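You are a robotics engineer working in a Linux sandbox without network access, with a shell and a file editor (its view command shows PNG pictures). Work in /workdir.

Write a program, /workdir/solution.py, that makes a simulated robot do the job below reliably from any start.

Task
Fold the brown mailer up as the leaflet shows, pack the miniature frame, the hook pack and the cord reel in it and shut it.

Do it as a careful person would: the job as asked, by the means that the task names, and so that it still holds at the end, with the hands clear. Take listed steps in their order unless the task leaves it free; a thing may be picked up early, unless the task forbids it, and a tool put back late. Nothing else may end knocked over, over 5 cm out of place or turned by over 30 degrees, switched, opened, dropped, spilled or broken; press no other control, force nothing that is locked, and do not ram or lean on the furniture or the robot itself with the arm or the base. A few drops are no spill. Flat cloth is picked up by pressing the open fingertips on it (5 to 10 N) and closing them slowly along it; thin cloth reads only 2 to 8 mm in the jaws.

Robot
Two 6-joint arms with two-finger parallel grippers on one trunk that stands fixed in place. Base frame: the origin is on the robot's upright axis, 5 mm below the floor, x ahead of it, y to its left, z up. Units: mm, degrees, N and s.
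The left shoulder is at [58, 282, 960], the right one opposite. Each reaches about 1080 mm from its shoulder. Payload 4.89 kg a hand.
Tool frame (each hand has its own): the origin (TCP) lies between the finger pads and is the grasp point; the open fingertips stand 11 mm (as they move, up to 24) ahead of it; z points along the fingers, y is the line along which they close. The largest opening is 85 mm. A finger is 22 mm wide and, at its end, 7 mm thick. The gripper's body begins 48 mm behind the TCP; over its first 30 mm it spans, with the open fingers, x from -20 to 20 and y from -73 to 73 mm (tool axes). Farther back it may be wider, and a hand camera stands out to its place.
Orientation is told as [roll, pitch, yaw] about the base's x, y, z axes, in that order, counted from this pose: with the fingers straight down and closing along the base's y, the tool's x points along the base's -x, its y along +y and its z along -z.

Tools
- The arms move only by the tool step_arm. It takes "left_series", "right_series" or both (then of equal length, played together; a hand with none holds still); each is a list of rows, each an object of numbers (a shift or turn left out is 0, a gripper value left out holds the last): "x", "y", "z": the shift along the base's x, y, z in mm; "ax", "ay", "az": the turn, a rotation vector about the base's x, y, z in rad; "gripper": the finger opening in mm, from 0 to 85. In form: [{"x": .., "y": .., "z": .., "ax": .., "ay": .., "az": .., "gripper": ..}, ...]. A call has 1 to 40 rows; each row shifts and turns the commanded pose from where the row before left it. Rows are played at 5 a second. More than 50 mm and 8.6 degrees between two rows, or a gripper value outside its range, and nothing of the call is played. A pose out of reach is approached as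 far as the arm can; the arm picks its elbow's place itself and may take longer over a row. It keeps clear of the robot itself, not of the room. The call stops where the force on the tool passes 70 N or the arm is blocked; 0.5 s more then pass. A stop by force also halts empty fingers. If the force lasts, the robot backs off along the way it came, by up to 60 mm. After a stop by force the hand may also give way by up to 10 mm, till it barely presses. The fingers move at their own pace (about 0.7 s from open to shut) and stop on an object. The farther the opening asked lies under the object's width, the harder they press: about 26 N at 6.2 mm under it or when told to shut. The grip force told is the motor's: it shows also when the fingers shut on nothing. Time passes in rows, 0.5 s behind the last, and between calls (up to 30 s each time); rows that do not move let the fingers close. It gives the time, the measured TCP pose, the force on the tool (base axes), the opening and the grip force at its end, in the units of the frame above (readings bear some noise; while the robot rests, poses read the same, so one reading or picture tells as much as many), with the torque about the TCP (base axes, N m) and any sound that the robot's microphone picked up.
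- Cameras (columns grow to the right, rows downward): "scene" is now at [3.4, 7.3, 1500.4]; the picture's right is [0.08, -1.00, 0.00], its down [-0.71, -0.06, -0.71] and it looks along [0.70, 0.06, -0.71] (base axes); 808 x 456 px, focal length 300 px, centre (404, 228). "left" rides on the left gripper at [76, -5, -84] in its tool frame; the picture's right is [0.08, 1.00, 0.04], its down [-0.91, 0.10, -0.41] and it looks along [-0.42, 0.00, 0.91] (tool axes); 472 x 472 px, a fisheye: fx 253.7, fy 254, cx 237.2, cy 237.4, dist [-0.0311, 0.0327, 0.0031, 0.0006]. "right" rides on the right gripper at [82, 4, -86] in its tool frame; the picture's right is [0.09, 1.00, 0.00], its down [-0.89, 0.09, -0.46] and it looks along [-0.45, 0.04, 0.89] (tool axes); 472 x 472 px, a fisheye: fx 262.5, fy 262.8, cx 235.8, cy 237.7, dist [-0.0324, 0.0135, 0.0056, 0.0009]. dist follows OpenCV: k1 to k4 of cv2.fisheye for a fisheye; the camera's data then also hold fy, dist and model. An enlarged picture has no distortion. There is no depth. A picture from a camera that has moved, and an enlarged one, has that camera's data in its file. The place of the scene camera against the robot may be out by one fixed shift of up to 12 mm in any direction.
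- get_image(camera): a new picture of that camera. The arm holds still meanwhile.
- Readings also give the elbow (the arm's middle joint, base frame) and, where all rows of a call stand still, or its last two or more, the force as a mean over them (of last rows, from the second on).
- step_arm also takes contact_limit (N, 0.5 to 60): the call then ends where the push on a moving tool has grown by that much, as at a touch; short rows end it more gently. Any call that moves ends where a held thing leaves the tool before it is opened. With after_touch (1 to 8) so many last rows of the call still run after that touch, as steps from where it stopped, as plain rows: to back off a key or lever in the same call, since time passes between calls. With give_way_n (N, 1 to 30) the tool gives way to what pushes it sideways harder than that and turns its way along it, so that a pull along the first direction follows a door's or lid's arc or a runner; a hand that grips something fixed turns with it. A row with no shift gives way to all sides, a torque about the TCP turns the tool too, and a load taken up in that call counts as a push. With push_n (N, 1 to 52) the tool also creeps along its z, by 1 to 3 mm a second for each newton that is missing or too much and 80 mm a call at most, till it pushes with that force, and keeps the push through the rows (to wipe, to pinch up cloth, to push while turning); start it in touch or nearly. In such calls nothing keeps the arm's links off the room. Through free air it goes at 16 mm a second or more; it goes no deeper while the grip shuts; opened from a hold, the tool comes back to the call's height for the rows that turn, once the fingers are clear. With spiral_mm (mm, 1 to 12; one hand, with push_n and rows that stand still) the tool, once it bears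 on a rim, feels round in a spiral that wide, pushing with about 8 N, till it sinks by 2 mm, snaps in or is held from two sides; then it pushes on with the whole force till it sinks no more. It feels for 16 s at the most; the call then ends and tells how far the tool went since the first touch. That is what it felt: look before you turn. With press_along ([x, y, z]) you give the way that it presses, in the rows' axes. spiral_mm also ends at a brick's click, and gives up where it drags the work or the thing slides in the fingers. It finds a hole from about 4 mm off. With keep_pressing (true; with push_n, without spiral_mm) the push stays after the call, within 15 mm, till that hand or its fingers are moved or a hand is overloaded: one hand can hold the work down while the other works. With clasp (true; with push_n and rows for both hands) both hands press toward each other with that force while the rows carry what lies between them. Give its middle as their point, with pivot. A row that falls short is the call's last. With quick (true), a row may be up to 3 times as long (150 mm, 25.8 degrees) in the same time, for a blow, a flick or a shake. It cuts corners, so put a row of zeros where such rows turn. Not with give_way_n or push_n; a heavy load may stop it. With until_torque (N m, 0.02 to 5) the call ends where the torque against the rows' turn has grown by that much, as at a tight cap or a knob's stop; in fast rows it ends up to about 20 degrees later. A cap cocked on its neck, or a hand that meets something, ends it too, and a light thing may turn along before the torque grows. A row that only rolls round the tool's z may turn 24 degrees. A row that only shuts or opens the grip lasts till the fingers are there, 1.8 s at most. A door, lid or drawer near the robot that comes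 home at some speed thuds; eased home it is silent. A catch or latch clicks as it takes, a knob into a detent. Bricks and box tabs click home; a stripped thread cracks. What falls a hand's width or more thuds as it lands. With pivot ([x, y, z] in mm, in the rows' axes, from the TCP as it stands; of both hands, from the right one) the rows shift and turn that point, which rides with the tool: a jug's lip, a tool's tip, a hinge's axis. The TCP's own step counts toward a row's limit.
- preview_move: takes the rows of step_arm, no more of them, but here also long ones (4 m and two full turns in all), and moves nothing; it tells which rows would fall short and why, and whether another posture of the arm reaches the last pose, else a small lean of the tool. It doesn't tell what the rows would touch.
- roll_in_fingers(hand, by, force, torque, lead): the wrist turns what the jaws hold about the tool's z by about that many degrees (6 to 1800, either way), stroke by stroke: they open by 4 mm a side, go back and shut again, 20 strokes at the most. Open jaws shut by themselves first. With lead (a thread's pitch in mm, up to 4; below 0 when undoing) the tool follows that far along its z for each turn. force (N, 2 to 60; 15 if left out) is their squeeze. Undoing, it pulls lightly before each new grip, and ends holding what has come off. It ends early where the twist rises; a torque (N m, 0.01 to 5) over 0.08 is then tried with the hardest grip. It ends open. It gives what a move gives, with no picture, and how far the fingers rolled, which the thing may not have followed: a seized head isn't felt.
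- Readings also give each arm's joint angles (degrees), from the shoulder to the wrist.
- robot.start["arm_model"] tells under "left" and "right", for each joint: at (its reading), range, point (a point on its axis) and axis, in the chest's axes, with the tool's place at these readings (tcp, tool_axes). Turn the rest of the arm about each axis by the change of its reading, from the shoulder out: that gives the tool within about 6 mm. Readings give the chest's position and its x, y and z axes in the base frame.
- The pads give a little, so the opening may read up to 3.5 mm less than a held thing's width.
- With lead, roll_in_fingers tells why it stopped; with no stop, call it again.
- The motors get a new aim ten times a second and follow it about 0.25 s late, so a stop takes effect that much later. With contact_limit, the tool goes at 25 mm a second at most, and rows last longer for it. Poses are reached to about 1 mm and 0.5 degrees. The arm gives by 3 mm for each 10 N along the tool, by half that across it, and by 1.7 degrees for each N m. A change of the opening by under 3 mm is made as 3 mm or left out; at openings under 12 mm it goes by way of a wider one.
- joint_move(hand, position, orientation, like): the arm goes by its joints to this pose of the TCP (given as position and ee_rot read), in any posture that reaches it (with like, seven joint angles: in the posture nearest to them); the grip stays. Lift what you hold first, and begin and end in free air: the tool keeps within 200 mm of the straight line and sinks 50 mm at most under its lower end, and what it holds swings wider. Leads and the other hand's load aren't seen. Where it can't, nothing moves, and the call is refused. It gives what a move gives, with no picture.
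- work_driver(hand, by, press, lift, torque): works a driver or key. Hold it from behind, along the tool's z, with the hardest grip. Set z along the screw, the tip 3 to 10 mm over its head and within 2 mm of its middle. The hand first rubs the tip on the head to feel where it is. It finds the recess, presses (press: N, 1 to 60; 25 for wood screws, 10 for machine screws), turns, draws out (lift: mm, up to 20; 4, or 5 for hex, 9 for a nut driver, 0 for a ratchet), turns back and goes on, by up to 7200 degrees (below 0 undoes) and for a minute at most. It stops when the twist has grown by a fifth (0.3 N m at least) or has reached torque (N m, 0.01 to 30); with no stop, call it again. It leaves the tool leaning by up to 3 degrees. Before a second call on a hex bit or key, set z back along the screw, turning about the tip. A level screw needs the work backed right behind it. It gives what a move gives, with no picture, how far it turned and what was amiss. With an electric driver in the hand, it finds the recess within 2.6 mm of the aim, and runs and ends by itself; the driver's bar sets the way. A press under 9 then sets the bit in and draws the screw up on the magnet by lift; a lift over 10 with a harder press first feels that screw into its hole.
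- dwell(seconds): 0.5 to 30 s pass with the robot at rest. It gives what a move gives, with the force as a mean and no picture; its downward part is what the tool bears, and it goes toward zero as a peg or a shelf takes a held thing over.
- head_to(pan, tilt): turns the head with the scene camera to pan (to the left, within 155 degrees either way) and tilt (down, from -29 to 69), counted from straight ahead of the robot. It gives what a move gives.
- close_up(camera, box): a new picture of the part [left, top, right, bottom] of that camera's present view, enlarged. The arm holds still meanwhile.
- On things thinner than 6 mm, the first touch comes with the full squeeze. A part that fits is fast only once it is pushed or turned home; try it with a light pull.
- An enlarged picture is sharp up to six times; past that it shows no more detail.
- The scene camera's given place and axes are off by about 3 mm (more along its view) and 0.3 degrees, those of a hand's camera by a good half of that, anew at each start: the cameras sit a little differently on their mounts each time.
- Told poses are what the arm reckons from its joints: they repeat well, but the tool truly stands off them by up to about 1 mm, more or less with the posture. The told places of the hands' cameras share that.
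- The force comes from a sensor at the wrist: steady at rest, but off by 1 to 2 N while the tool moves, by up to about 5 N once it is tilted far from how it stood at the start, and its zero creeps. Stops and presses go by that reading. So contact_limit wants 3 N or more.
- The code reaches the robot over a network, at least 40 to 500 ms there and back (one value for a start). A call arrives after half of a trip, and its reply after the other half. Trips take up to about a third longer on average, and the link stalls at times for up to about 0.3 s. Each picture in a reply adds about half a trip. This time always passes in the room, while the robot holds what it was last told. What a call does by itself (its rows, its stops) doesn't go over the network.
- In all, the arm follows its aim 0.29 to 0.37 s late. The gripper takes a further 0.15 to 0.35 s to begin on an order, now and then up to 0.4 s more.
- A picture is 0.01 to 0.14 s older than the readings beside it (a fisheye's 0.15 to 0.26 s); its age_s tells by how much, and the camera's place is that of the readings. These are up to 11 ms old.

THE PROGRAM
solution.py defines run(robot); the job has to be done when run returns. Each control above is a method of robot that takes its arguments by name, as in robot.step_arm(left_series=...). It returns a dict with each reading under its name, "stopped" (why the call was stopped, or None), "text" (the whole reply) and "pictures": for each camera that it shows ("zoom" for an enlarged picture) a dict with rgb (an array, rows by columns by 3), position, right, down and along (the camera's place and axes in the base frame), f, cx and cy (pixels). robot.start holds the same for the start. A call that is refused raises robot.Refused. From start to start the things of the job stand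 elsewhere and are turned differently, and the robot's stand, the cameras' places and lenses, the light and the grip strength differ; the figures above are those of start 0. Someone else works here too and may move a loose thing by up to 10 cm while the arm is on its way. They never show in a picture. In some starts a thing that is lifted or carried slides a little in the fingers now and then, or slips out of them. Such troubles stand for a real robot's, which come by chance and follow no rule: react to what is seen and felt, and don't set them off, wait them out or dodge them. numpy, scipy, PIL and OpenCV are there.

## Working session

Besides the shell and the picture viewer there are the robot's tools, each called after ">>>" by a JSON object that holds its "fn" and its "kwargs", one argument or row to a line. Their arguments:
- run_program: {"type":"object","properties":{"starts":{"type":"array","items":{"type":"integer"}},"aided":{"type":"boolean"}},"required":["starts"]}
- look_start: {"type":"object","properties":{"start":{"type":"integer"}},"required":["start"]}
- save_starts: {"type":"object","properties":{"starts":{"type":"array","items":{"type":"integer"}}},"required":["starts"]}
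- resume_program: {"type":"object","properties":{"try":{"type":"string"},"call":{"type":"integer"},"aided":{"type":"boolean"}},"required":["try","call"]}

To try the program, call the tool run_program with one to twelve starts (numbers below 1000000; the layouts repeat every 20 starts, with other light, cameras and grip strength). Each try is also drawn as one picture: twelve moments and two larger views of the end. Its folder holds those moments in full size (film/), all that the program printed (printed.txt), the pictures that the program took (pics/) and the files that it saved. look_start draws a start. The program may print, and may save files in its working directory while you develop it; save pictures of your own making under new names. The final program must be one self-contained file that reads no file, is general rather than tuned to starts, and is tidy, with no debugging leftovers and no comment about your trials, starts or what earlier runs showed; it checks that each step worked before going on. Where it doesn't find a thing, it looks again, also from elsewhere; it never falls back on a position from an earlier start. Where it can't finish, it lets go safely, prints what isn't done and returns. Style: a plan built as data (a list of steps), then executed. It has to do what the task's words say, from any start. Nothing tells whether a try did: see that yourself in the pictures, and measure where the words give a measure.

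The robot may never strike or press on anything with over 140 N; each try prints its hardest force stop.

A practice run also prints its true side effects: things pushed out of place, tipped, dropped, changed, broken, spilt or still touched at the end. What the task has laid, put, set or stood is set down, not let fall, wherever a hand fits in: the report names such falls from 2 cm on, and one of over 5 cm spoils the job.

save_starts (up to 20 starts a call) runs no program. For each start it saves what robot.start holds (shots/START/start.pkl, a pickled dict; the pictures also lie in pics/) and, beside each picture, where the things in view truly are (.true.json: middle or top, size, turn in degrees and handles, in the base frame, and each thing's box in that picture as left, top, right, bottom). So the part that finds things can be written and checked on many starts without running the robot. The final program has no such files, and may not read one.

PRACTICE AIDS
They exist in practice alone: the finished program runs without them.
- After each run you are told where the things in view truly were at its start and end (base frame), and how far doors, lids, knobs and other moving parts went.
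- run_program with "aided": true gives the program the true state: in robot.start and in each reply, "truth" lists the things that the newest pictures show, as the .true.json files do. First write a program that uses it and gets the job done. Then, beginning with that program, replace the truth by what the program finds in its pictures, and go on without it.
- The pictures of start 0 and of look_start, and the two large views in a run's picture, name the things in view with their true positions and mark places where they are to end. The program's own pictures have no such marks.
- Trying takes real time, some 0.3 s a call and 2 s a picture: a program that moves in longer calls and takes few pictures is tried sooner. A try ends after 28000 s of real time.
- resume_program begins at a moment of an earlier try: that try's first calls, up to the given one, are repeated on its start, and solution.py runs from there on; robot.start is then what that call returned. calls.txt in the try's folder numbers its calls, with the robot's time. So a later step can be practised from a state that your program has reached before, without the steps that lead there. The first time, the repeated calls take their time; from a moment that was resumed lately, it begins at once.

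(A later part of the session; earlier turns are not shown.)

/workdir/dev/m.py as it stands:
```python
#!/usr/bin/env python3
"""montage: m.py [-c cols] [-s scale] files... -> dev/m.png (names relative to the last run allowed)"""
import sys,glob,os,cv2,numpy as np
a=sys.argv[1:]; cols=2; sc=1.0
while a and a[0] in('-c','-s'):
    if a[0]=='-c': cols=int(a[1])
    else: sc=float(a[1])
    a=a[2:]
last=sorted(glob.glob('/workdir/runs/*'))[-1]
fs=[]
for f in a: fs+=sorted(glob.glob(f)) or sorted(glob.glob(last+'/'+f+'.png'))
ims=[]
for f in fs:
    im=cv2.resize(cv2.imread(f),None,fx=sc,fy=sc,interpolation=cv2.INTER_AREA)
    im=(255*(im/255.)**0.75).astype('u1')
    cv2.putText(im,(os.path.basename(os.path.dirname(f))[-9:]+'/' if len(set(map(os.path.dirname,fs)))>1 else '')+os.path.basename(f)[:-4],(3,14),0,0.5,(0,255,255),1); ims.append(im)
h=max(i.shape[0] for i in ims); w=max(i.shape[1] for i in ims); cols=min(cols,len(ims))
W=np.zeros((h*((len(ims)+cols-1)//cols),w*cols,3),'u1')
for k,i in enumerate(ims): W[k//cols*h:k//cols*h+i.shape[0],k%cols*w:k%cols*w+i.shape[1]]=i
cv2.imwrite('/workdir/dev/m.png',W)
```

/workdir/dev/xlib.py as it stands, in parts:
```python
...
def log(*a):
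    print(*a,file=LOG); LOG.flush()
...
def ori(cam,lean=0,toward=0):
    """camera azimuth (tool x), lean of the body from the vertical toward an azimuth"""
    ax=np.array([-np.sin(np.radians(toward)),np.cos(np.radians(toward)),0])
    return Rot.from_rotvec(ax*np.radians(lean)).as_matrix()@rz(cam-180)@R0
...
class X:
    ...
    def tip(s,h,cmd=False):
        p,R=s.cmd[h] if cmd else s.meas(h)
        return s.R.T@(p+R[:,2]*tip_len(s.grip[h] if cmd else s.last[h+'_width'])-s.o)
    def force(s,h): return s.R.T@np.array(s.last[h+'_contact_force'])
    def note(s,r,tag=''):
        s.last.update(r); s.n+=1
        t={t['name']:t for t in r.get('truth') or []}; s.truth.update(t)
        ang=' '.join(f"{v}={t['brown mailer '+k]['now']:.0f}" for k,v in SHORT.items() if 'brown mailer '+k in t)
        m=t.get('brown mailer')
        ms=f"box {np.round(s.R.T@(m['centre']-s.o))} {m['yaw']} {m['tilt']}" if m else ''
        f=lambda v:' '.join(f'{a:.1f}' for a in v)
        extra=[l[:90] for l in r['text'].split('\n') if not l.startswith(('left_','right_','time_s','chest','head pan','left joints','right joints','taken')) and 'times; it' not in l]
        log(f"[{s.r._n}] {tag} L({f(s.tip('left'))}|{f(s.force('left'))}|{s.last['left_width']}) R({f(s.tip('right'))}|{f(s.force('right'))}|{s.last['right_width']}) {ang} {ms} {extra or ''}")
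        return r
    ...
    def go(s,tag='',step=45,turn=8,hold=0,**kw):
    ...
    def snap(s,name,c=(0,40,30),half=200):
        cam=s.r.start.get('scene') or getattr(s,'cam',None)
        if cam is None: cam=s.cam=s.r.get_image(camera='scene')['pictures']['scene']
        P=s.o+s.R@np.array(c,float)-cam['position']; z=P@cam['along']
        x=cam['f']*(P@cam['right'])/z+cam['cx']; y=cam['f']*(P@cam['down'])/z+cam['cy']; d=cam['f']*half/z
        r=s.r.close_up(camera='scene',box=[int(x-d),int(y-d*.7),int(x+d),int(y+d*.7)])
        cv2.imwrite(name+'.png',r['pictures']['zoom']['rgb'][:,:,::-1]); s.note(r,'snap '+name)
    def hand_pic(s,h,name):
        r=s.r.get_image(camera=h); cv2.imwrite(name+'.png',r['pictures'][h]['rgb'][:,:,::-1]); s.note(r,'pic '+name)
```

```bash
cd /workdir; d=$(ls -d runs/* | tail -1); sed -E 's/ [a-zA-Z]+=-?0\b//g' $d/log.txt; dev/m.py -c 3 -s 0.6 a b c
```

```text
[2] over L(-50.2 9.7 3.9|-0.1 -1.7 9.4|0.0) R(49.7 -128.4 5.9|0.0 -0.9 0.3|0.0) box [0. 0. 2.] -65.0 0 
[3] touchR L(-50.2 9.8 4.5|1.5 -0.4 3.2|0.0) R(49.6 -128.7 -0.3|-0.1 0.0 0.4|0.0) box [0. 0. 2.] -65.0 0 ['stopped in row 5 (right hand): the force on the tool changed by as much as was asked; the ']
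[4] up L(-50.2 9.8 4.5|1.6 -0.1 3.4|0.0) R(49.9 -127.7 0.4|-0.3 -0.5 -0.3|0.0) box [0. 0. 2.] -65.0 0 
[5] edge L(-50.7 9.9 4.8|1.6 -0.2 1.2|0.0) R(50.8 -114.3 0.6|-0.4 -0.9 0.5|0.0) box [0. 5. 2.] -63.0 0 ['stopped in row 11 (right hand): the force on the tool changed by as much as was asked; the']
[6] pre L(-50.6 10.1 4.8|1.3 -0.1 0.9|0.0) R(50.0 -113.2 0.5|-0.3 -0.9 -0.2|0.0) box [-1.  6.  2.] -63.0 0 
[7] arc5 L(-50.6 10.1 4.8|1.3 -0.2 1.0|0.0) R(50.1 -113.2 5.0|0.6 -0.7 0.0|0.0) box [-1.  6.  2.] -63.0 0 
[8] arc10 L(-50.6 10.1 4.8|1.4 -0.1 0.9|0.0) R(50.4 -112.3 10.0|0.1 -0.3 0.2|0.0) box [-1.  6.  2.] -63.0 0 
[9] arc20 L(-50.6 10.1 4.8|1.6 -0.2 0.9|0.0) R(50.4 -109.6 18.4|0.0 -0.7 -0.1|0.0) box [-1.  6.  2.] -63.0 0 
[10] arc30 L(-50.6 10.1 4.8|1.4 -0.3 0.9|0.0) R(50.8 -105.3 26.5|-0.3 -0.4 0.1|0.0) box [-1.  6.  2.] -63.0 0 
[11] arc45 L(-50.6 10.1 4.8|1.6 -0.2 0.8|0.0) R(50.6 -96.5 36.7|-0.0 0.2 0.4|0.0) box [-1.  6.  2.] -63.0 0 
[13] snap a L(-50.6 10.1 4.8|1.6 -0.2 0.8|0.0) R(50.6 -96.5 36.7|-0.0 0.2 0.4|0.0) box [-1.  6.  2.] -63.0 0 
[14] push-95 L(-50.6 10.1 4.8|1.4 -0.3 0.9|0.0) R(49.7 -95.5 35.0|0.5 -0.0 -0.3|0.0) box [-1.  6.  2.] -63.0 0 
[15] push-85 L(-50.6 10.1 4.8|1.5 -0.1 0.9|0.0) R(49.9 -85.7 35.1|-0.3 -0.4 0.4|0.0) box [-1.  6.  2.] -63.0 0 
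[16] push-75 L(-50.6 10.1 4.8|1.3 -0.1 0.9|0.0) R(49.6 -75.3 34.8|-0.6 -1.0 0.3|0.0) box [-1.  6.  2.] -63.0 0 
[17] push-68 L(-50.6 10.1 4.8|1.5 -0.1 0.6|0.0) R(49.7 -68.6 35.0|-0.1 0.2 0.1|0.0) box [-1.  6.  2.] -63.0 0 
[18] back L(-50.6 10.1 4.8|1.3 -0.1 0.8|0.0) R(50.0 -125.4 34.6|-0.5 -0.5 -0.1|0.0) box [-1.  6.  2.] -63.0 0 
[19] dwell L(-50.6 10.1 4.8|1.3 0.0 0.7|0.0) R(50.0 -125.4 34.6|-0.9 -0.6 -0.2|0.0) box [-1.  6.  2.] -63.0 0 
[20] push-68 L(-50.6 10.1 4.8|1.3 -0.2 0.6|0.0) R(49.5 -68.7 34.6|-0.7 -0.4 0.0|0.0) box [-1.  6.  2.] -63.0 0 
[21] push-60 L(-50.6 10.1 4.8|1.2 -0.2 0.7|0.0) R(49.3 -61.5 34.7|0.4 -0.5 0.1|0.0) box [-1.  6.  2.] -63.0 0 
[22] push-50 L(-50.6 10.1 4.8|1.4 -0.1 0.8|0.0) R(49.3 -51.2 34.6|0.4 -1.1 0.0|0.0) box [-1.  6.  2.] -63.0 0 
[23] back L(-50.6 10.1 4.8|1.3 -0.1 0.8|0.0) R(50.1 -126.3 34.8|-0.9 -0.3 0.6|0.0) box [-1.  6.  2.] -63.0 0 
[24] push-50 L(-50.6 10.1 4.8|1.3 0.0 0.7|0.0) R(48.7 -51.7 30.5|0.8 -0.8 0.1|0.0) box [-1.  6.  2.] -63.0 0 
[25] push-40 L(-50.6 10.1 4.8|1.5 -0.0 0.8|0.0) R(49.0 -41.7 30.1|-0.0 -0.3 0.1|0.0) box [-1.  6.  2.] -63.0 0 
[26] snap b L(-50.6 10.1 4.8|1.5 -0.0 0.8|0.0) R(49.0 -41.7 30.1|-0.0 -0.3 0.1|0.0) box [-1.  6.  2.] -63.0 0 
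[27] back L(-50.6 10.1 4.8|1.2 -0.1 0.7|0.0) R(49.0 -127.0 36.0|-0.1 -0.2 0.0|0.0) box [-1.  6.  2.] -63.0 0 
[28] dwell L(-50.6 10.1 4.8|1.3 0.0 1.0|0.0) R(49.0 -127.0 36.0|-0.4 -0.4 0.0|0.0) box [-1.  6.  2.] -63.0 0 
[29] dwell L(-50.6 10.1 4.8|1.3 0.1 1.0|0.0) R(49.0 -127.0 36.0|-0.2 -0.6 0.1|0.0) box [-1.  6.  2.] -63.0 0 
[30] snap c L(-50.6 10.1 4.8|1.3 0.1 1.0|0.0) R(49.0 -127.0 36.0|-0.2 -0.6 0.1|0.0) box [-1.  6.  2.] -63.0 0 
```

View /workdir/dev/m.png

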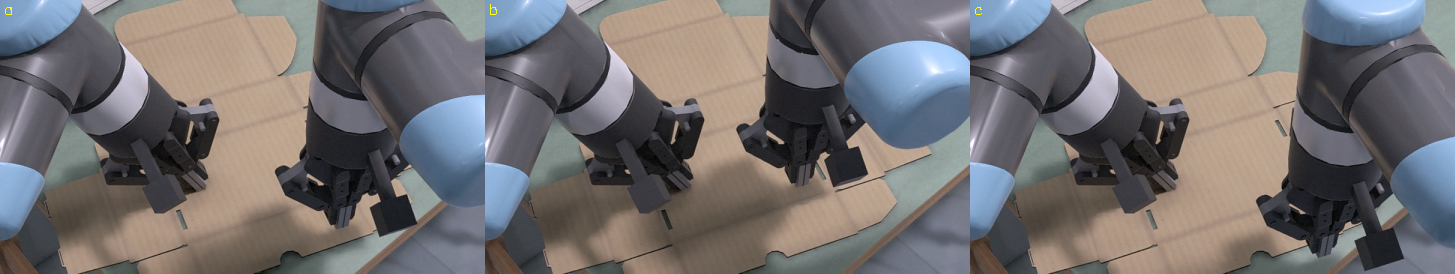

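```bash
cd /workdir && cat > dev/e1.py <<'EOF'
def run(robot):
    x=X(robot)
    H=ori(0,30,180); W=ori(-90,0,0)
    x.go('over',left=((-50,0,150),H,70),right=((40,-128,150),W,0))
    x.go('down',left=((-50,0,12),H),right=((40,-128,5),W))
    x.go('hold',left=((-50,0,12),H),hold=3,push_n=20,keep_pressing=True,press_along=[0,0,-1])
    x.go('touchR',right=((40,-128,-10),W),contact_limit=4,step=2)
    z=x.tip('right')[2]
    x.go('up',right=((40,-128,z+1.1),W))
    x.go('edge',right=((40,-112,z+1.1),W),contact_limit=4,step=1.5)
    p=x.tip('right'); L=54
    c=p+[0,L,0]
    def arc(a,r): return c+[0,-r*np.cos(np.radians(a)),r*np.sin(np.radians(a))]
    x.go('pre',right=(arc(0,L-1.5),W),hold=2)
    for a in (5,10,20,30,45): x.go(f'arc{a}',right=(arc(a,L-1.5-a*0.05),W),hold=2,step=3)
    x.snap('a')
    if x.truth['brown mailer front wall']['now']<10: return
    for v in (-85,-68): x.go(f'push{v}',right=((40,v,35),W),hold=3,step=5)
    x.go('back',right=((40,-125,35),W),hold=1,step=15)
    x.note(robot.dwell(seconds=3),'dwell')
EOF
cat dev/xlib.py dev/e1.py > solution.py
cat > dev/l.sh <<'EOF'
#!/bin/bash
cd /workdir; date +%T; d=$(ls -d runs/* | tail -1); sed -E 's/ [a-zA-Z]+=-?0\b//g; s/the force on the tool changed by as much.*//' $d/log.txt
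EOF
chmod +x dev/l.sh
```

```text
(no output)
```

>>> {"fn": "run_program", "kwargs": {
  "starts": [2],
  "aided": true
}}

```text
start 2: the program ran to its end; ended at 22 s after 14 calls; force stops 0; side effects: mailer is still touched; picture: runs/005_start2/film.png
truly, at the start (base frame, mm): brown mailer middle [530.0, 49.0, 751.0], turned -65.0 degrees; miniature frame middle [613.0, 271.0, 757.0], turned -90.0 degrees; brown mailer inside top [534.0, 51.0, 752.0], turned -65.0 degrees; hook pack middle [934.0, -1.0, 758.0], turned -151.0 degrees; cord reel middle [673.0, -167.0, 758.0], turned 129.0 degrees; light switch rocker middle [902.0, 379.0, 1202.0], turned to 7.0 degrees (shut -7.0, open 7.0); brown mailer right inner wall middle [605.0, -109.0, 751.0], turned to 0.0 degrees (shut 90.0, open 0.0); brown mailer right wall top middle [592.0, -82.0, 751.0], turned to 0.0 degrees (shut 90.0, open 0.0); mailer leaflet middle [852.0, 287.0, 882.0], turned -43.0 degrees; brown mailer right outer wall middle [579.0, -55.0, 751.0], turned to -0.0 degrees (shut 90.0, open 0.0); brown mailer right back ear middle [651.0, -16.0, 751.0], turned to 0.0 degrees (shut 90.0, open 0.0); brown mailer right front ear middle [503.0, -85.0, 751.0], turned to -0.0 degrees (shut 90.0, open 0.0); brown mailer left lid wing middle [639.0, 206.0, 751.0], turned to 0.0 degrees (shut 90.0, open 0.0); brown mailer right lid wing middle [721.0, 32.0, 751.0], turned to 0.0 degrees (shut 90.0, open 0.0); brown mailer left back ear middle [557.0, 183.0, 751.0], turned to 0.0 degrees (shut 90.0, open 0.0); door lever middle [626.0, 685.0, 1030.0], turned to -0.0 degrees (shut 0.0, open 40.0)
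truly, at the end (base frame, mm): brown mailer middle [531.0, 49.0, 751.0], turned -65.0 degrees; miniature frame middle [613.0, 271.0, 757.0], turned -90.0 degrees; brown mailer inside top [534.0, 51.0, 752.0], turned -65.0 degrees; hook pack middle [934.0, -1.0, 758.0], turned -151.0 degrees; cord reel middle [673.0, -167.0, 758.0], turned 129.0 degrees; brown mailer left outer wall middle [481.0, 153.0, 751.0], turned to 0.0 degrees (shut 90.0, open 0.0); brown mailer front wall middle [456.0, 14.0, 751.0], turned to 0.6 degrees (shut 90.0, open 0.0); brown mailer left wall top middle [469.0, 180.0, 751.0], turned to -0.0 degrees (shut 90.0, open 0.0); brown mailer right front ear middle [504.0, -85.0, 751.0], turned to 0.0 degrees (shut 90.0, open 0.0); brown mailer left back ear middle [557.0, 183.0, 751.0], turned to 0.0 degrees (shut 90.0, open 0.0); brown mailer left front ear middle [410.0, 113.0, 751.0], turned to 0.0 degrees (shut 90.0, open 0.0); brown mailer back wall middle [606.0, 85.0, 751.0], turned to 0.0 degrees (shut 90.0, open 0.0); brown mailer left inner wall middle [456.0, 206.0, 751.0], turned to -0.0 degrees (shut 90.0, open 0.0); brown mailer right outer wall middle [580.0, -55.0, 751.0], turned to 0.0 degrees (shut 90.0, open 0.0); brown mailer right wall top middle [593.0, -82.0, 751.0], turned to -0.0 degrees (shut 90.0, open 0.0); brown mailer left lid wing middle [639.0, 207.0, 751.0], turned to 0.0 degrees (shut 90.0, open 0.0)
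truly, parts that move: light switch rocker turns from -7 (shut) to 7 (open) degrees: 7 at the start, 7 to 7 on the way, 7 at the end; brown mailer right inner wall turns from 90 (shut) to 0 (open) degrees: 0 at the start, 0 to 0 on the way, 0 at the end; brown mailer right wall top turns from 90 (shut) to 0 (open) degrees: 0 at the start, 0 to 0 on the way, -0 at the end; brown mailer right outer wall turns from 90 (shut) to 0 (open) degrees: -0 at the start, -0 to -0 on the way, 0 at the end; brown mailer right back ear turns from 90 (shut) to 0 (open) degrees: 0 at the start, 0 to 0 on the way, 0 at the end; brown mailer right front ear turns from 90 (shut) to 0 (open) degrees: -0 at the start, -0 to -0 on the way, 0 at the end; brown mailer left lid wing turns from 90 (shut) to 0 (open) degrees: 0 at the start, 0 to 0 on the way, 0 at the end; brown mailer right lid wing turns from 90 (shut) to 0 (open) degrees: 0 at the start, 0 to 0 on the way, 0 at the end
```

```bash
cd /workdir && dev/l.sh; dev/m.py -c 3 -s 0.8 a
```

```text
02:45:52
[2] over L(-49.5 -0.5 150.4|0.7 -0.2 1.1|70.3) R(39.7 -127.5 150.6|0.6 -0.2 -0.3|0.0) box [0. 0. 2.] -65.0 0 
[3] down L(-49.3 -0.7 11.9|1.3 -0.1 0.8|70.3) R(40.0 -128.1 6.0|0.0 -0.1 -0.1|0.0) box [0. 0. 2.] -65.0 0 
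[4] hold L(-49.5 -0.1 8.3|0.7 -2.0 18.2|71.5) R(40.0 -128.7 5.7|0.0 -0.2 0.0|0.0) box [0. 0. 2.] -65.0 0 
[5] touchR L(-49.5 -0.0 8.3|0.6 -2.3 19.8|72.0) R(39.3 -128.8 -0.7|-0.6 -0.9 0.4|0.0) box [0. 0. 2.] -65.0 0 ['stopped in row 6 (right hand): 
[6] up L(-49.5 -0.0 8.3|0.5 -2.1 19.6|72.0) R(39.7 -126.8 0.8|0.2 -0.6 0.4|0.0) box [0. 0. 2.] -65.0 0 
[7] edge L(-49.6 0.4 8.3|0.1 -1.6 18.8|72.0) R(40.0 -119.3 0.7|0.3 -1.0 0.2|0.0) box [0. 1. 2.] -65.0 0 ['stopped in row 8 (right hand): 
[8] pre L(-49.6 0.4 8.3|0.3 -1.5 19.1|72.0) R(40.2 -119.3 0.9|-0.3 -3.8 0.1|0.0) box [0. 1. 2.] -65.0 0 
[9] arc5 L(-49.6 0.4 8.3|0.3 -1.6 19.0|72.0) R(39.5 -117.9 4.6|0.3 -0.1 -0.6|0.0) F=1 box [0. 1. 2.] -65.0 0 
[10] arc10 L(-49.6 0.4 8.3|0.2 -1.7 19.0|72.0) R(40.1 -116.6 9.5|-0.0 -0.5 0.1|0.0) F=1 box [0. 1. 2.] -65.0 0 
[11] arc20 L(-49.6 0.4 8.3|0.1 -1.6 19.3|72.0) R(40.4 -114.6 18.4|0.3 -0.4 -1.0|0.0) F=1 box [0. 1. 2.] -65.0 0 
[12] arc30 L(-49.6 0.4 8.3|0.2 -1.7 19.0|72.0) R(40.6 -110.1 25.8|0.2 -0.2 0.0|0.0) F=1 box [0. 1. 2.] -65.0 0 
[13] arc45 L(-49.6 0.4 8.3|0.2 -1.6 19.0|72.0) R(40.9 -101.2 36.3|0.2 -0.3 -0.8|0.0) F=1 box [0. 1. 2.] -65.0 0 
[15] snap a L(-49.6 0.4 8.3|0.2 -1.6 19.0|72.0) R(40.9 -101.2 36.3|0.2 -0.3 -0.8|0.0) F=1 box [0. 1. 2.] -65.0 0 
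```

View /workdir/dev/m.png

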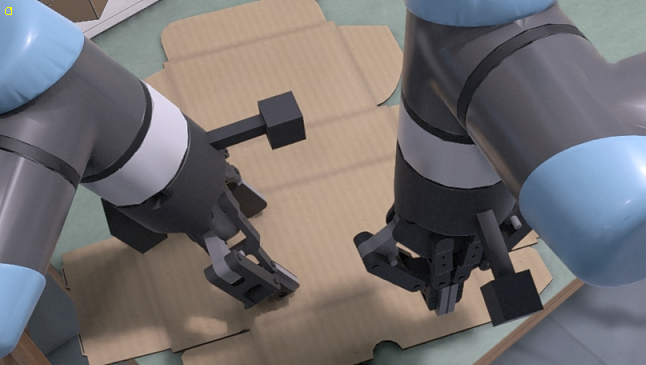

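```bash
cd /workdir && cat > dev/e1.py <<'EOF'
def run(robot):
    x=X(robot,[530,49,749,-65])
    W=ori(-90,0,0)
    p=x.tip('right'); L=54
    c=p+[0,L,0]
    def arc(a,r): return c+[0,-r*np.cos(np.radians(a)),r*np.sin(np.radians(a))]
    x.go('pre',right=(arc(0,L-4.5),W),hold=2)
    for a in (2,5,10,20,30,45): x.go(f'arc{a}',right=(arc(a,L-4.5-a*0.05),W),hold=2,step=3)
    x.hand_pic('left','a')
    if x.truth['brown mailer front wall']['now']<10: return
    for v in (-85,-68): x.go(f'push{v}',right=((40,v,35),W),hold=3,step=5)
    x.go('back',right=((40,-125,35),W),hold=1,step=15)
    x.note(robot.dwell(seconds=3),'dwell')
    x.hand_pic('right','b')
EOF
cat dev/xlib.py dev/e1.py > solution.py; head -8 runs/005_start2/calls.txt
```

```text
1 3.7 s step_arm
2 5.3 s step_arm
3 6.8 s step_arm
4 8.6 s step_arm
5 9.5 s step_arm
6 11.8 s step_arm
7 13.1 s step_arm
8 14.6 s step_arm
```

>>> {"fn": "resume_program", "kwargs": {
  "try": "005_start2",
  "call": 6,
  "aided": true
}}

```text
start 2: the program ran to its end; ended at 23 s after 8 calls; force stops 0; side effects: mailer is still touched; picture: runs/006_start2/film.png
truly, at the start (base frame, mm): brown mailer middle [530.0, 49.0, 751.0], turned -65.0 degrees; miniature frame middle [613.0, 271.0, 757.0], turned -90.0 degrees; brown mailer inside top [534.0, 51.0, 752.0], turned -65.0 degrees; hook pack middle [934.0, -1.0, 758.0], turned -151.0 degrees; cord reel middle [673.0, -167.0, 758.0], turned 129.0 degrees; light switch rocker middle [902.0, 379.0, 1202.0], turned to 7.0 degrees (shut -7.0, open 7.0); brown mailer right inner wall middle [605.0, -109.0, 751.0], turned to 0.0 degrees (shut 90.0, open 0.0); brown mailer right wall top middle [592.0, -82.0, 751.0], turned to 0.0 degrees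 (shut 90.0, open 0.0); mailer leaflet middle [852.0, 287.0, 882.0], turned -43.0 degrees; brown mailer right outer wall middle [579.0, -55.0, 751.0], turned to -0.0 degrees (shut 90.0, open 0.0); brown mailer right back ear middle [651.0, -16.0, 751.0], turned to 0.0 degrees (shut 90.0, open 0.0); brown mailer right front ear middle [503.0, -85.0, 751.0], turned to -0.0 degrees (shut 90.0, open 0.0); brown mailer left lid wing middle [639.0, 206.0, 751.0], turned to 0.0 degrees (shut 90.0, open 0.0); brown mailer right lid wing middle [721.0, 32.0, 751.0], turned to 0.0 degrees (shut 90.0, open 0.0); brown mailer left back ear middle [557.0, 183.0, 751.0], turned to 0.0 degrees (shut 90.0, open 0.0); door lever middle [626.0, 685.0, 1030.0], turned to -0.0 degrees (shut 0.0, open 40.0)
truly, at the end (base frame, mm): brown mailer middle [532.0, 50.0, 751.0], turned -64.0 degrees; miniature frame middle [612.0, 273.0, 757.0], turned -89.0 degrees; brown mailer inside top [536.0, 52.0, 752.0], turned -64.0 degrees; hook pack middle [934.0, -1.0, 758.0], turned -151.0 degrees; cord reel middle [673.0, -167.0, 758.0], turned 129.0 degrees; brown mailer left outer wall middle [481.0, 153.0, 751.0], turned to 0.0 degrees (shut 90.0, open 0.0); brown mailer front wall middle [458.0, 14.0, 751.0], turned to 1.2 degrees (shut 90.0, open 0.0); brown mailer left wall top middle [468.0, 180.0, 751.0], turned to -0.0 degrees (shut 90.0, open 0.0); brown mailer right front ear middle [507.0, -84.0, 751.0], turned to 0.0 degrees (shut 90.0, open 0.0); brown mailer left front ear middle [410.0, 113.0, 751.0], turned to 0.0 degrees (shut 90.0, open 0.0); brown mailer left back ear middle [557.0, 184.0, 751.0], turned to 0.0 degrees (shut 90.0, open 0.0); brown mailer back wall middle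 [607.0, 86.0, 751.0], turned to 0.0 degrees (shut 90.0, open 0.0); brown mailer left inner wall middle [455.0, 206.0, 751.0], turned to -0.0 degrees (shut 90.0, open 0.0); brown mailer right outer wall middle [582.0, -53.0, 751.0], turned to 0.0 degrees (shut 90.0, open 0.0); brown mailer right wall top middle [596.0, -80.0, 751.0], turned to 0.0 degrees (shut 90.0, open 0.0); brown mailer left lid wing middle [639.0, 209.0, 751.0], turned to 0.0 degrees (shut 90.0, open 0.0)
truly, parts that move: light switch rocker turns from -7 (shut) to 7 (open) degrees: 7 at the start, 7 to 7 on the way, 7 at the end; brown mailer right inner wall turns from 90 (shut) to 0 (open) degrees: 0 at the start, 0 to 0 on the way, 0 at the end; brown mailer right wall top turns from 90 (shut) to 0 (open) degrees: 0 at the start, 0 to 0 on the way, 0 at the end; brown mailer right outer wall turns from 90 (shut) to 0 (open) degrees: -0 at the start, -0 to -0 on the way, 0 at the end; brown mailer right back ear turns from 90 (shut) to 0 (open) degrees: 0 at the start, 0 to 0 on the way, 0 at the end; brown mailer right front ear turns from 90 (shut) to 0 (open) degrees: -0 at the start, -0 to -0 on the way, 0 at the end; brown mailer left lid wing turns from 90 (shut) to 0 (open) degrees: 0 at the start, 0 to 0 on the way, 0 at the end; brown mailer right lid wing turns from 90 (shut) to 0 (open) degrees: 0 at the start, 0 to 0 on the way, 0 at the end
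```

```bash
cd /workdir && dev/l.sh; dev/m.py -c 3 a b
```

```text
02:47:13
[2] pre L(-49.6 0.5 8.1|1.1 -0.4 18.6|71.5) R(40.5 -117.9 0.8|1.2 -6.9 0.6|0.0) box [-0.  2.  2.] -64.0 0 
[3] arc2 L(-49.7 0.5 8.1|1.3 -1.2 21.0|72.0) R(40.5 -117.5 1.1|0.9 -6.7 -0.5|0.0) box [-0.  2.  2.] -64.0 0 
[4] arc5 L(-49.7 0.6 8.1|1.3 -0.7 20.7|72.0) R(40.4 -116.9 4.0|0.4 -6.4 -0.1|0.0) F=2 box [-0.  2.  2.] -64.0 0 
[5] arc10 L(-49.7 0.6 8.1|1.5 -0.8 21.1|72.0) R(40.2 -113.5 9.1|-0.2 -0.0 -0.7|0.0) F=1 box [-0.  2.  2.] -64.0 0 
[6] arc20 L(-49.7 0.6 8.1|1.4 -1.0 21.0|72.0) R(40.4 -110.7 17.5|0.5 -0.8 -0.8|0.0) F=1 box [-0.  2.  2.] -64.0 0 
[7] arc30 L(-49.7 0.6 8.1|1.4 -1.1 21.1|72.0) R(39.5 -107.2 24.6|-0.2 0.1 0.1|0.0) F=1 box [-0.  2.  2.] -64.0 0 
[8] arc45 L(-49.6 0.6 8.1|1.4 -1.1 21.0|72.0) R(40.2 -98.9 34.3|-0.0 -0.5 -0.1|0.0) F=1 box [-0.  2.  2.] -64.0 0 
[9] pic a L(-49.6 0.6 8.1|1.4 -1.1 21.0|72.0) R(40.2 -98.9 34.3|-0.0 -0.5 -0.1|0.0) F=1 box [-0.  2.  2.] -64.0 0 
```

View /workdir/dev/m.png

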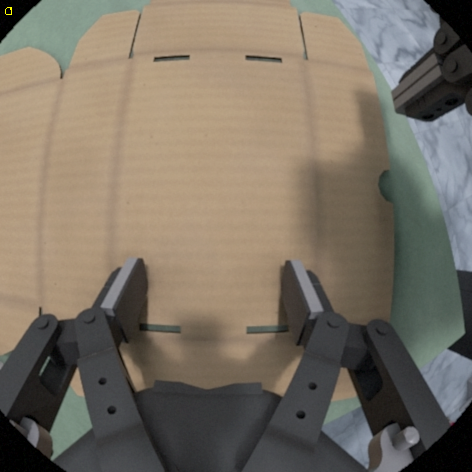

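```bash
cd /workdir && cat > dev/e1.py <<'EOF'
def run(robot):
    x=X(robot,[530,49,749,-65])
    for W,half,dz in ((ori(-90,0,0),11,0),(ori(180,0,0),7,0),(ori(180,5,-90),7,0.6)):
        x.go('up',right=((40,-116-half,6),W))
        x.go('dn',right=((40,-114-half,-1+dz),W),hold=1)
        L=54; c=np.array([40,-109-half+L,-0.9+dz])
        def arc(a,r): return c+[0,-r*np.cos(np.radians(a)),r*np.sin(np.radians(a))]
        x.go('pre',right=(arc(0,L-4),W),hold=2,step=3)
        x.go('arc',right=[(arc(a,L-4-a*0.05),W) for a in (5,12,20,30,40)],hold=2,step=12)
        if x.truth['brown mailer front wall']['now']>10: break
    x.hand_pic('left','a')
    if x.truth['brown mailer front wall']['now']<10: return
    x.go('back',right=((40,-125,30),W),hold=1,step=15)
    x.go('back',right=((40,-125,10),W),hold=1,step=15)
    for v,z in ((-90,15),(-75,25),(-58-half,30)): x.go(f'push{v}',right=((40,v,z),W),hold=3,step=8)
    x.go('back',right=((40,-125,30),W),hold=1,step=15)
    x.note(robot.dwell(seconds=3),'dwell')
    x.hand_pic('right','b')
EOF
cat dev/xlib.py dev/e1.py > solution.py
```

```text
(no output)
```

>>> {"fn": "resume_program", "kwargs": {
  "try": "005_start2",
  "call": 5,
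  "aided": true
}}

```text
start 2: the program ran to its end; ended at 30 s after 13 calls; force stops 0; side effects: mailer is still touched; picture: runs/007_start2/film.png
truly, at the start (base frame, mm): brown mailer middle [530.0, 49.0, 751.0], turned -65.0 degrees; miniature frame middle [613.0, 271.0, 757.0], turned -90.0 degrees; brown mailer inside top [534.0, 51.0, 752.0], turned -65.0 degrees; hook pack middle [934.0, -1.0, 758.0], turned -151.0 degrees; cord reel middle [673.0, -167.0, 758.0], turned 129.0 degrees; light switch rocker middle [902.0, 379.0, 1202.0], turned to 7.0 degrees (shut -7.0, open 7.0); brown mailer right inner wall middle [605.0, -109.0, 751.0], turned to 0.0 degrees (shut 90.0, open 0.0); brown mailer right wall top middle [592.0, -82.0, 751.0], turned to 0.0 degrees (shut 90.0, open 0.0); mailer leaflet middle [852.0, 287.0, 882.0], turned -43.0 degrees; brown mailer right outer wall middle [579.0, -55.0, 751.0], turned to -0.0 degrees (shut 90.0, open 0.0); brown mailer right back ear middle [651.0, -16.0, 751.0], turned to 0.0 degrees (shut 90.0, open 0.0); brown mailer right front ear middle [503.0, -85.0, 751.0], turned to -0.0 degrees (shut 90.0, open 0.0); brown mailer left lid wing middle [639.0, 206.0, 751.0], turned to 0.0 degrees (shut 90.0, open 0.0); brown mailer right lid wing middle [721.0, 32.0, 751.0], turned to 0.0 degrees (shut 90.0, open 0.0); brown mailer left back ear middle [557.0, 183.0, 751.0], turned to 0.0 degrees (shut 90.0, open 0.0); door lever middle [626.0, 685.0, 1030.0], turned to -0.0 degrees (shut 0.0, open 40.0)
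truly, at the end (base frame, mm): brown mailer middle [532.0, 50.0, 751.0], turned -64.0 degrees; miniature frame middle [612.0, 273.0, 757.0], turned -89.0 degrees; brown mailer inside top [535.0, 52.0, 752.0], turned -64.0 degrees; hook pack middle [934.0, -1.0, 758.0], turned -151.0 degrees; cord reel middle [673.0, -167.0, 758.0], turned 129.0 degrees; brown mailer left outer wall middle [482.0, 153.0, 751.0], turned to 0.0 degrees (shut 90.0, open 0.0); brown mailer front wall middle [457.0, 14.0, 752.0], turned to 1.4 degrees (shut 90.0, open 0.0); brown mailer left wall top middle [469.0, 180.0, 751.0], turned to -0.0 degrees (shut 90.0, open 0.0); brown mailer right front ear middle [506.0, -84.0, 751.0], turned to 0.0 degrees (shut 90.0, open 0.0); brown mailer left front ear middle [410.0, 113.0, 751.0], turned to 0.0 degrees (shut 90.0, open 0.0); brown mailer left back ear middle [557.0, 184.0, 751.0], turned to 0.0 degrees (shut 90.0, open 0.0); brown mailer back wall middle [607.0, 86.0, 751.0], turned to 0.0 degrees (shut 90.0, open 0.0); brown mailer left inner wall middle [456.0, 207.0, 751.0], turned to -0.0 degrees (shut 90.0, open 0.0); brown mailer right outer wall middle [582.0, -54.0, 751.0], turned to 0.0 degrees (shut 90.0, open 0.0); brown mailer right wall top middle [595.0, -80.0, 751.0], turned to -0.0 degrees (shut 90.0, open 0.0); brown mailer left lid wing middle [639.0, 209.0, 751.0], turned to 0.0 degrees (shut 90.0, open 0.0)
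truly, parts that move: light switch rocker turns from -7 (shut) to 7 (open) degrees: 7 at the start, 7 to 7 on the way, 7 at the end; brown mailer right inner wall turns from 90 (shut) to 0 (open) degrees: 0 at the start, 0 to 0 on the way, 0 at the end; brown mailer right wall top turns from 90 (shut) to 0 (open) degrees: 0 at the start, 0 to 0 on the way, -0 at the end; brown mailer right outer wall turns from 90 (shut) to 0 (open) degrees: -0 at the start, -0 to -0 on the way, 0 at the end; brown mailer right back ear turns from 90 (shut) to 0 (open) degrees: 0 at the start, 0 to 0 on the way, 0 at the end; brown mailer right front ear turns from 90 (shut) to 0 (open) degrees: -0 at the start, -0 to -0 on the way, 0 at the end; brown mailer left lid wing turns from 90 (shut) to 0 (open) degrees: 0 at the start, 0 to 0 on the way, 0 at the end; brown mailer right lid wing turns from 90 (shut) to 0 (open) degrees: 0 at the start, 0 to 0 on the way, 0 at the end
```

```bash
cd /workdir && dev/l.sh; dev/m.py -c 3 a b
```

```text
02:48:56
[2] up L(-49.4 -0.2 8.1|0.5 -1.9 19.5|72.0) R(40.0 -127.6 5.9|-0.2 -0.6 -0.3|0.0) box [0. 0. 2.] -65.0 0 
[3] dn L(-49.4 -0.2 8.1|0.5 -1.9 19.3|72.0) R(40.5 -125.8 -0.5|-0.6 -1.0 1.6|0.0) box [0. 0. 2.] -65.0 0 
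[4] pre L(-49.5 0.0 8.2|1.4 -0.6 18.6|72.0) R(40.6 -118.9 -0.6|0.6 -7.2 3.8|0.0) box [0. 1. 2.] -64.0 0 
[5] arc L(-49.7 0.5 8.0|1.1 -1.2 21.0|72.0) R(40.1 -103.4 29.4|-0.3 -0.4 -0.2|0.0) box [-0.  2.  2.] -64.0 0 
[6] up L(-49.7 0.5 8.0|1.4 -0.9 20.7|72.0) R(39.9 -123.0 5.7|-0.1 -0.7 0.2|0.0) box [-0.  2.  2.] -64.0 0 
[7] dn L(-49.7 0.4 8.0|1.5 -0.9 21.0|72.0) R(40.0 -121.0 -0.5|1.0 -0.8 2.1|0.0) box [-0.  2.  2.] -64.0 0 
[8] pre L(-49.7 0.5 8.0|1.3 -0.9 21.0|72.0) R(39.6 -112.6 -0.6|0.6 -3.6 3.2|0.0) box [-0.  2.  2.] -64.0 0 
[9] arc L(-49.7 0.5 8.0|1.1 -1.1 21.0|72.0) R(39.5 -99.2 28.9|-0.2 -0.7 -0.9|0.0) F=1 box [-0.  2.  2.] -64.0 0 
[10] up L(-49.6 0.4 8.0|1.4 -1.2 21.1|72.0) R(40.2 -123.4 5.5|-0.2 -0.2 -0.4|0.0) F=1 box [-0.  2.  2.] -64.0 0 
[11] dn L(-49.7 0.5 8.0|1.3 -0.9 21.1|72.0) R(39.5 -121.4 -0.4|0.2 -1.1 1.1|0.0) F=1 box [-0.  2.  2.] -64.0 0 
[12] pre L(-49.7 0.5 8.0|1.3 -0.9 20.8|72.0) R(39.9 -112.7 -0.2|1.0 -1.4 1.7|0.0) F=1 box [-0.  2.  2.] -64.0 0 
[13] arc L(-49.7 0.5 8.0|1.4 -1.1 20.9|72.0) R(39.9 -98.9 30.2|-0.4 -0.1 0.6|0.0) F=1 box [-0.  2.  2.] -64.0 0 
[14] pic a L(-49.7 0.5 8.0|1.4 -1.1 20.9|72.0) R(39.9 -98.9 30.2|-0.4 -0.1 0.6|0.0) F=1 box [-0.  2.  2.] -64.0 0 
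```

View /workdir/dev/m.png

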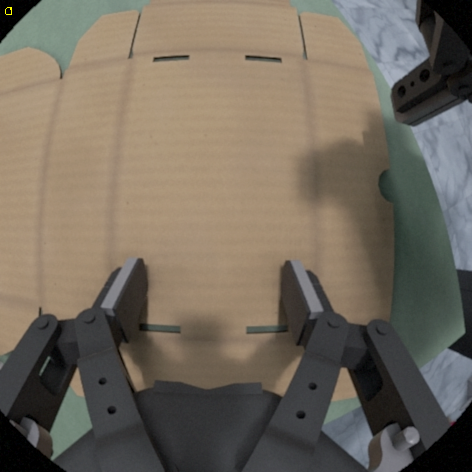

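```bash
cd /workdir && sed -i "s/\['now'\]:.0f}/['now']:.1f}/" dev/xlib.py && sed -i 's/=-?0\\b/=-?0\\.[0-3]\\b/' dev/l.sh && cat > dev/e1.py <<'EOF'
def run(robot):
    x=X(robot,[530,49,749,-65])
    H=ori(0,30,180)
    x.go('hold',left=(x.tip('left',True),H),hold=3,push_n=30,keep_pressing=True,press_along=[0,0,-1])
    for W,half,dz in ((ori(-90,3,-90),11,0.7),(ori(180,3,-90),7,0.4)):
        x.go('up',right=((28,-116-half,6),W))
        x.go('dn',right=((28,-114-half,-0.3+dz),W),hold=1)
        v=-107-half
        while x.force('right')[1]>-11 and v<-95-half:
            v+=2; x.go('pre',right=((28,v,-0.3+dz),W),hold=2,step=3)
        L=53; c=np.array([28,v+L,-0.3+dz])
        def arc(a,r): return c+[0,-r*np.cos(np.radians(a)),r*np.sin(np.radians(a))]
        for a in (2,4,6,9,13,18,25,35):
            x.go(f'arc{a}',right=(arc(a,L),W),hold=2,step=12)
            if x.force('right')[1]>-1.5 and x.truth['brown mailer front wall']['now']<10: break
        if x.truth['brown mailer front wall']['now']>10: break
EOF
cat dev/xlib.py dev/e1.py > solution.py
```

```text
(no output)
```

>>> {"fn": "resume_program", "kwargs": {
  "try": "005_start2",
  "call": 5,
  "aided": true
}}

```text
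start 2: the program ran to its end; ended at 43 s after 22 calls; force stops 0; side effects: mailer is still touched; picture: runs/008_start2/film.png
truly, at the start (base frame, mm): brown mailer middle [530.0, 49.0, 751.0], turned -65.0 degrees; miniature frame middle [613.0, 271.0, 757.0], turned -90.0 degrees; brown mailer inside top [534.0, 51.0, 752.0], turned -65.0 degrees; hook pack middle [934.0, -1.0, 758.0], turned -151.0 degrees; cord reel middle [673.0, -167.0, 758.0], turned 129.0 degrees; light switch rocker middle [902.0, 379.0, 1202.0], turned to 7.0 degrees (shut -7.0, open 7.0); brown mailer right inner wall middle [605.0, -109.0, 751.0], turned to 0.0 degrees (shut 90.0, open 0.0); brown mailer right wall top middle [592.0, -82.0, 751.0], turned to 0.0 degrees (shut 90.0, open 0.0); mailer leaflet middle [852.0, 287.0, 882.0], turned -43.0 degrees; brown mailer right outer wall middle [579.0, -55.0, 751.0], turned to -0.0 degrees (shut 90.0, open 0.0); brown mailer right back ear middle [651.0, -16.0, 751.0], turned to 0.0 degrees (shut 90.0, open 0.0); brown mailer right front ear middle [503.0, -85.0, 751.0], turned to -0.0 degrees (shut 90.0, open 0.0); brown mailer left lid wing middle [639.0, 206.0, 751.0], turned to 0.0 degrees (shut 90.0, open 0.0); brown mailer right lid wing middle [721.0, 32.0, 751.0], turned to 0.0 degrees (shut 90.0, open 0.0); brown mailer left back ear middle [557.0, 183.0, 751.0], turned to 0.0 degrees (shut 90.0, open 0.0); door lever middle [626.0, 685.0, 1030.0], turned to -0.0 degrees (shut 0.0, open 40.0)
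truly, at the end (base frame, mm): brown mailer middle [533.0, 51.0, 751.0], turned -64.0 degrees; miniature frame middle [612.0, 274.0, 757.0], turned -89.0 degrees; brown mailer inside top [537.0, 52.0, 752.0], turned -64.0 degrees; hook pack middle [934.0, -1.0, 758.0], turned -151.0 degrees; cord reel middle [673.0, -167.0, 758.0], turned 129.0 degrees; brown mailer front wall middle [459.0, 14.0, 751.0], turned to 0.0 degrees (shut 90.0, open 0.0); brown mailer left outer wall middle [482.0, 154.0, 751.0], turned to 0.0 degrees (shut 90.0, open 0.0); brown mailer left wall top middle [469.0, 180.0, 751.0], turned to -0.0 degrees (shut 90.0, open 0.0); brown mailer right front ear middle [508.0, -84.0, 751.0], turned to 0.0 degrees (shut 90.0, open 0.0); brown mailer left front ear middle [411.0, 113.0, 751.0], turned to 0.0 degrees (shut 90.0, open 0.0); brown mailer left back ear middle [558.0, 185.0, 751.0], turned to 0.0 degrees (shut 90.0, open 0.0); brown mailer back wall middle [608.0, 87.0, 751.0], turned to 0.0 degrees (shut 90.0, open 0.0); brown mailer left inner wall middle [456.0, 207.0, 751.0], turned to -0.0 degrees (shut 90.0, open 0.0); brown mailer right outer wall middle [584.0, -53.0, 751.0], turned to 0.0 degrees (shut 90.0, open 0.0); brown mailer right wall top middle [597.0, -79.0, 751.0], turned to 0.0 degrees (shut 90.0, open 0.0); brown mailer left lid wing middle [639.0, 210.0, 751.0], turned to 0.0 degrees (shut 90.0, open 0.0)
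truly, parts that move: light switch rocker turns from -7 (shut) to 7 (open) degrees: 7 at the start, 7 to 7 on the way, 7 at the end; brown mailer right inner wall turns from 90 (shut) to 0 (open) degrees: 0 at the start, 0 to 0 on the way, 0 at the end; brown mailer right wall top turns from 90 (shut) to 0 (open) degrees: 0 at the start, 0 to 0 on the way, 0 at the end; brown mailer right outer wall turns from 90 (shut) to 0 (open) degrees: -0 at the start, -0 to -0 on the way, 0 at the end; brown mailer right back ear turns from 90 (shut) to 0 (open) degrees: 0 at the start, 0 to 0 on the way, 0 at the end; brown mailer right front ear turns from 90 (shut) to 0 (open) degrees: -0 at the start, -0 to -0 on the way, 0 at the end; brown mailer left lid wing turns from 90 (shut) to 0 (open) degrees: 0 at the start, 0 to 0 on the way, 0 at the end; brown mailer right lid wing turns from 90 (shut) to 0 (open) degrees: 0 at the start, 0 to 0 on the way, 0 at the end
```

```bash
cd /workdir && dev/l.sh
```

```text
02:50:56
[2] hold L(-49.4 -0.2 8.0|0.7 -2.0 29.7|72.5) R(40.0 -127.0 0.9|0.1 -0.5 0.4|0.0) box [0. 0. 2.] -65.0 0 
[3] up L(-49.4 -0.2 8.0|0.5 -2.0 29.7|72.5) R(28.2 -127.8 6.2|-0.3 -0.6 -0.3|0.0) box [0. 0. 2.] -65.0 0 
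[4] dn L(-49.4 -0.2 8.0|0.6 -2.0 30.0|72.5) R(27.9 -125.4 0.2|0.4 -0.4 -0.1|0.0) box [0. 0. 2.] -65.0 0 
[5] pre L(-49.4 -0.2 8.0|0.7 -1.4 29.8|72.5) R(28.3 -119.5 -0.0|0.6 -8.3 1.7|0.0) box [0. 0. 2.] -65.0 0 
[6] pre L(-49.7 0.8 8.2|-0.1 -0.9 28.8|72.5) R(28.5 -118.1 -0.3|1.7 -10.4 1.6|0.0) box [-0.  1.  2.] -64.0 0 
[7] pre L(-49.9 1.2 8.1|0.1 -0.4 28.9|72.5) R(28.6 -117.2 -0.0|1.9 -11.8 2.2|0.0) box [-0.  2.  2.] -64.0 0 
[8] arc2 L(-49.9 1.2 8.1|-0.2 -0.7 28.8|72.5) R(28.8 -117.0 0.8|1.9 -10.1 -0.4|0.0) F=0.9 box [-0.  2.  2.] -64.0 0 
[9] arc4 L(-49.9 1.3 8.1|-0.2 -0.5 28.8|72.5) R(28.6 -116.5 2.3|2.1 -10.6 -0.4|0.0) F=2.8 box [-0.  2.  2.] -64.0 0 
[10] arc6 L(-49.9 1.3 8.1|-0.2 -0.5 28.7|72.5) R(28.8 -116.3 4.0|2.0 -10.5 -1.1|0.0) F=4.5 box [-0.  2.  2.] -64.0 0 
[11] arc9 L(-49.9 1.3 8.1|-0.2 -0.5 28.8|72.5) R(28.7 -116.1 6.5|2.0 -11.1 -1.6|0.0) F=7.2 box [-0.  2.  2.] -64.0 0 
[12] arc13 L(-49.8 1.4 8.1|-0.3 -0.5 28.3|72.5) R(28.8 -115.2 9.9|0.6 -10.3 -2.0|0.0) F=10.4 box [0. 3. 2.] -64.0 0 
[13] arc18 L(-49.9 1.5 8.1|0.1 -0.6 28.7|72.5) R(28.4 -110.2 16.3|-0.3 -0.5 -0.8|0.0) box [-1.  4.  2.] -64.0 0 
[14] up L(-49.8 1.4 8.1|0.2 -0.6 28.5|72.5) R(28.1 -123.6 5.5|-0.4 -0.8 0.7|0.0) box [-1.  4.  2.] -64.0 0 
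[15] dn L(-49.8 1.4 8.1|-0.1 -0.9 28.7|72.5) R(28.5 -121.8 0.0|0.5 -0.2 -0.1|0.0) box [-1.  4.  2.] -64.0 0 
[16] pre L(-49.8 1.4 8.1|-0.2 -0.7 28.7|72.5) R(28.7 -112.5 -0.2|-0.1 -0.2 -0.3|0.0) box [-1.  4.  2.] -64.0 0 
[17] pre L(-49.8 1.4 8.1|-0.0 -0.8 28.6|72.5) R(28.2 -110.6 0.7|0.3 -1.5 1.1|0.0) box [-1.  4.  2.] -64.0 0 
[18] pre L(-49.8 1.4 8.1|0.1 -0.5 28.3|72.5) R(28.1 -108.5 1.6|0.0 -2.8 4.6|0.0) box [-1.  4.  2.] -64.0 0 
[19] pre L(-49.8 1.3 8.1|0.1 -0.5 28.4|72.5) R(28.1 -106.5 1.9|0.2 -3.3 4.9|0.0) box [-1.  4.  2.] -64.0 0 
[20] pre L(-49.8 1.3 8.1|0.1 -0.7 28.4|72.5) R(28.2 -105.0 1.9|-0.1 -4.4 6.7|0.0) box [-1.  4.  2.] -64.0 0 
[21] pre L(-49.8 1.3 8.1|0.2 -0.6 28.4|72.5) R(28.0 -103.2 2.1|-0.7 -4.2 7.4|0.0) box [-1.  4.  2.] -64.0 0 
[22] arc2 L(-49.8 1.3 8.1|-0.0 -0.8 28.3|72.5) R(27.9 -103.2 2.2|-1.1 -3.7 3.4|0.0) box [-1.  4.  2.] -64.0 0 
[23] arc4 L(-49.8 1.3 8.1|0.2 -0.9 28.7|72.5) R(28.3 -102.1 3.6|-0.3 -0.5 -0.1|0.0) box [-1.  4.  2.] -64.0 0 
```

```bash
cd /workdir && cat > dev/e1.py <<'EOF'
def run(robot):
    x=X(robot)
    H=ori(-90,0,180); W=ori(180,0,0)
    x.go('over',left=((-150,0,200),ori(0,40,90),85),right=((100,0,200),ori(-90,40,90),0))
    x.snap('g1',(-150,40,250),130); x.snap('g2',(100,40,250),130)
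    H=ori(0,35,180); W=Rot.from_euler('y',20,degrees=True).as_matrix()@ori(180,3,-90)
    x.go('over',left=((-60,0,100),H,70),right=((60,-75,100),W,85))
    x.snap('g3',(0,0,150),200)
    x.go('down',left=((-60,0,14),H),right=((60,-75,20),W))
    x.go('hold',left=((-60,0,14),H),hold=3,push_n=40,keep_pressing=True,press_along=[0,0,-1])
    x.go('touchR',right=((60,-75,-10),W),contact_limit=4,step=2)
    z=x.tip('right')[2]; v=-66
    while x.force('right')[1]>-10 and v<-50:
        v+=2; x.go('pre',right=((60,v,z),W),hold=2,step=3)
    L=53; c=np.array([60,v+L,z])
    def arc(a,r): return c+[0,-r*np.cos(np.radians(a)),r*np.sin(np.radians(a))]
    for a in (6,12,18,25,35,45,55):
        x.go(f'arc{a}',right=(arc(a,L),W),hold=2,step=12)
        if x.force('right')[1]>-1.5 and x.truth['brown mailer front wall']['now']<10: break
EOF
cat dev/xlib.py dev/e1.py > solution.py
```

```text
(no output)
```

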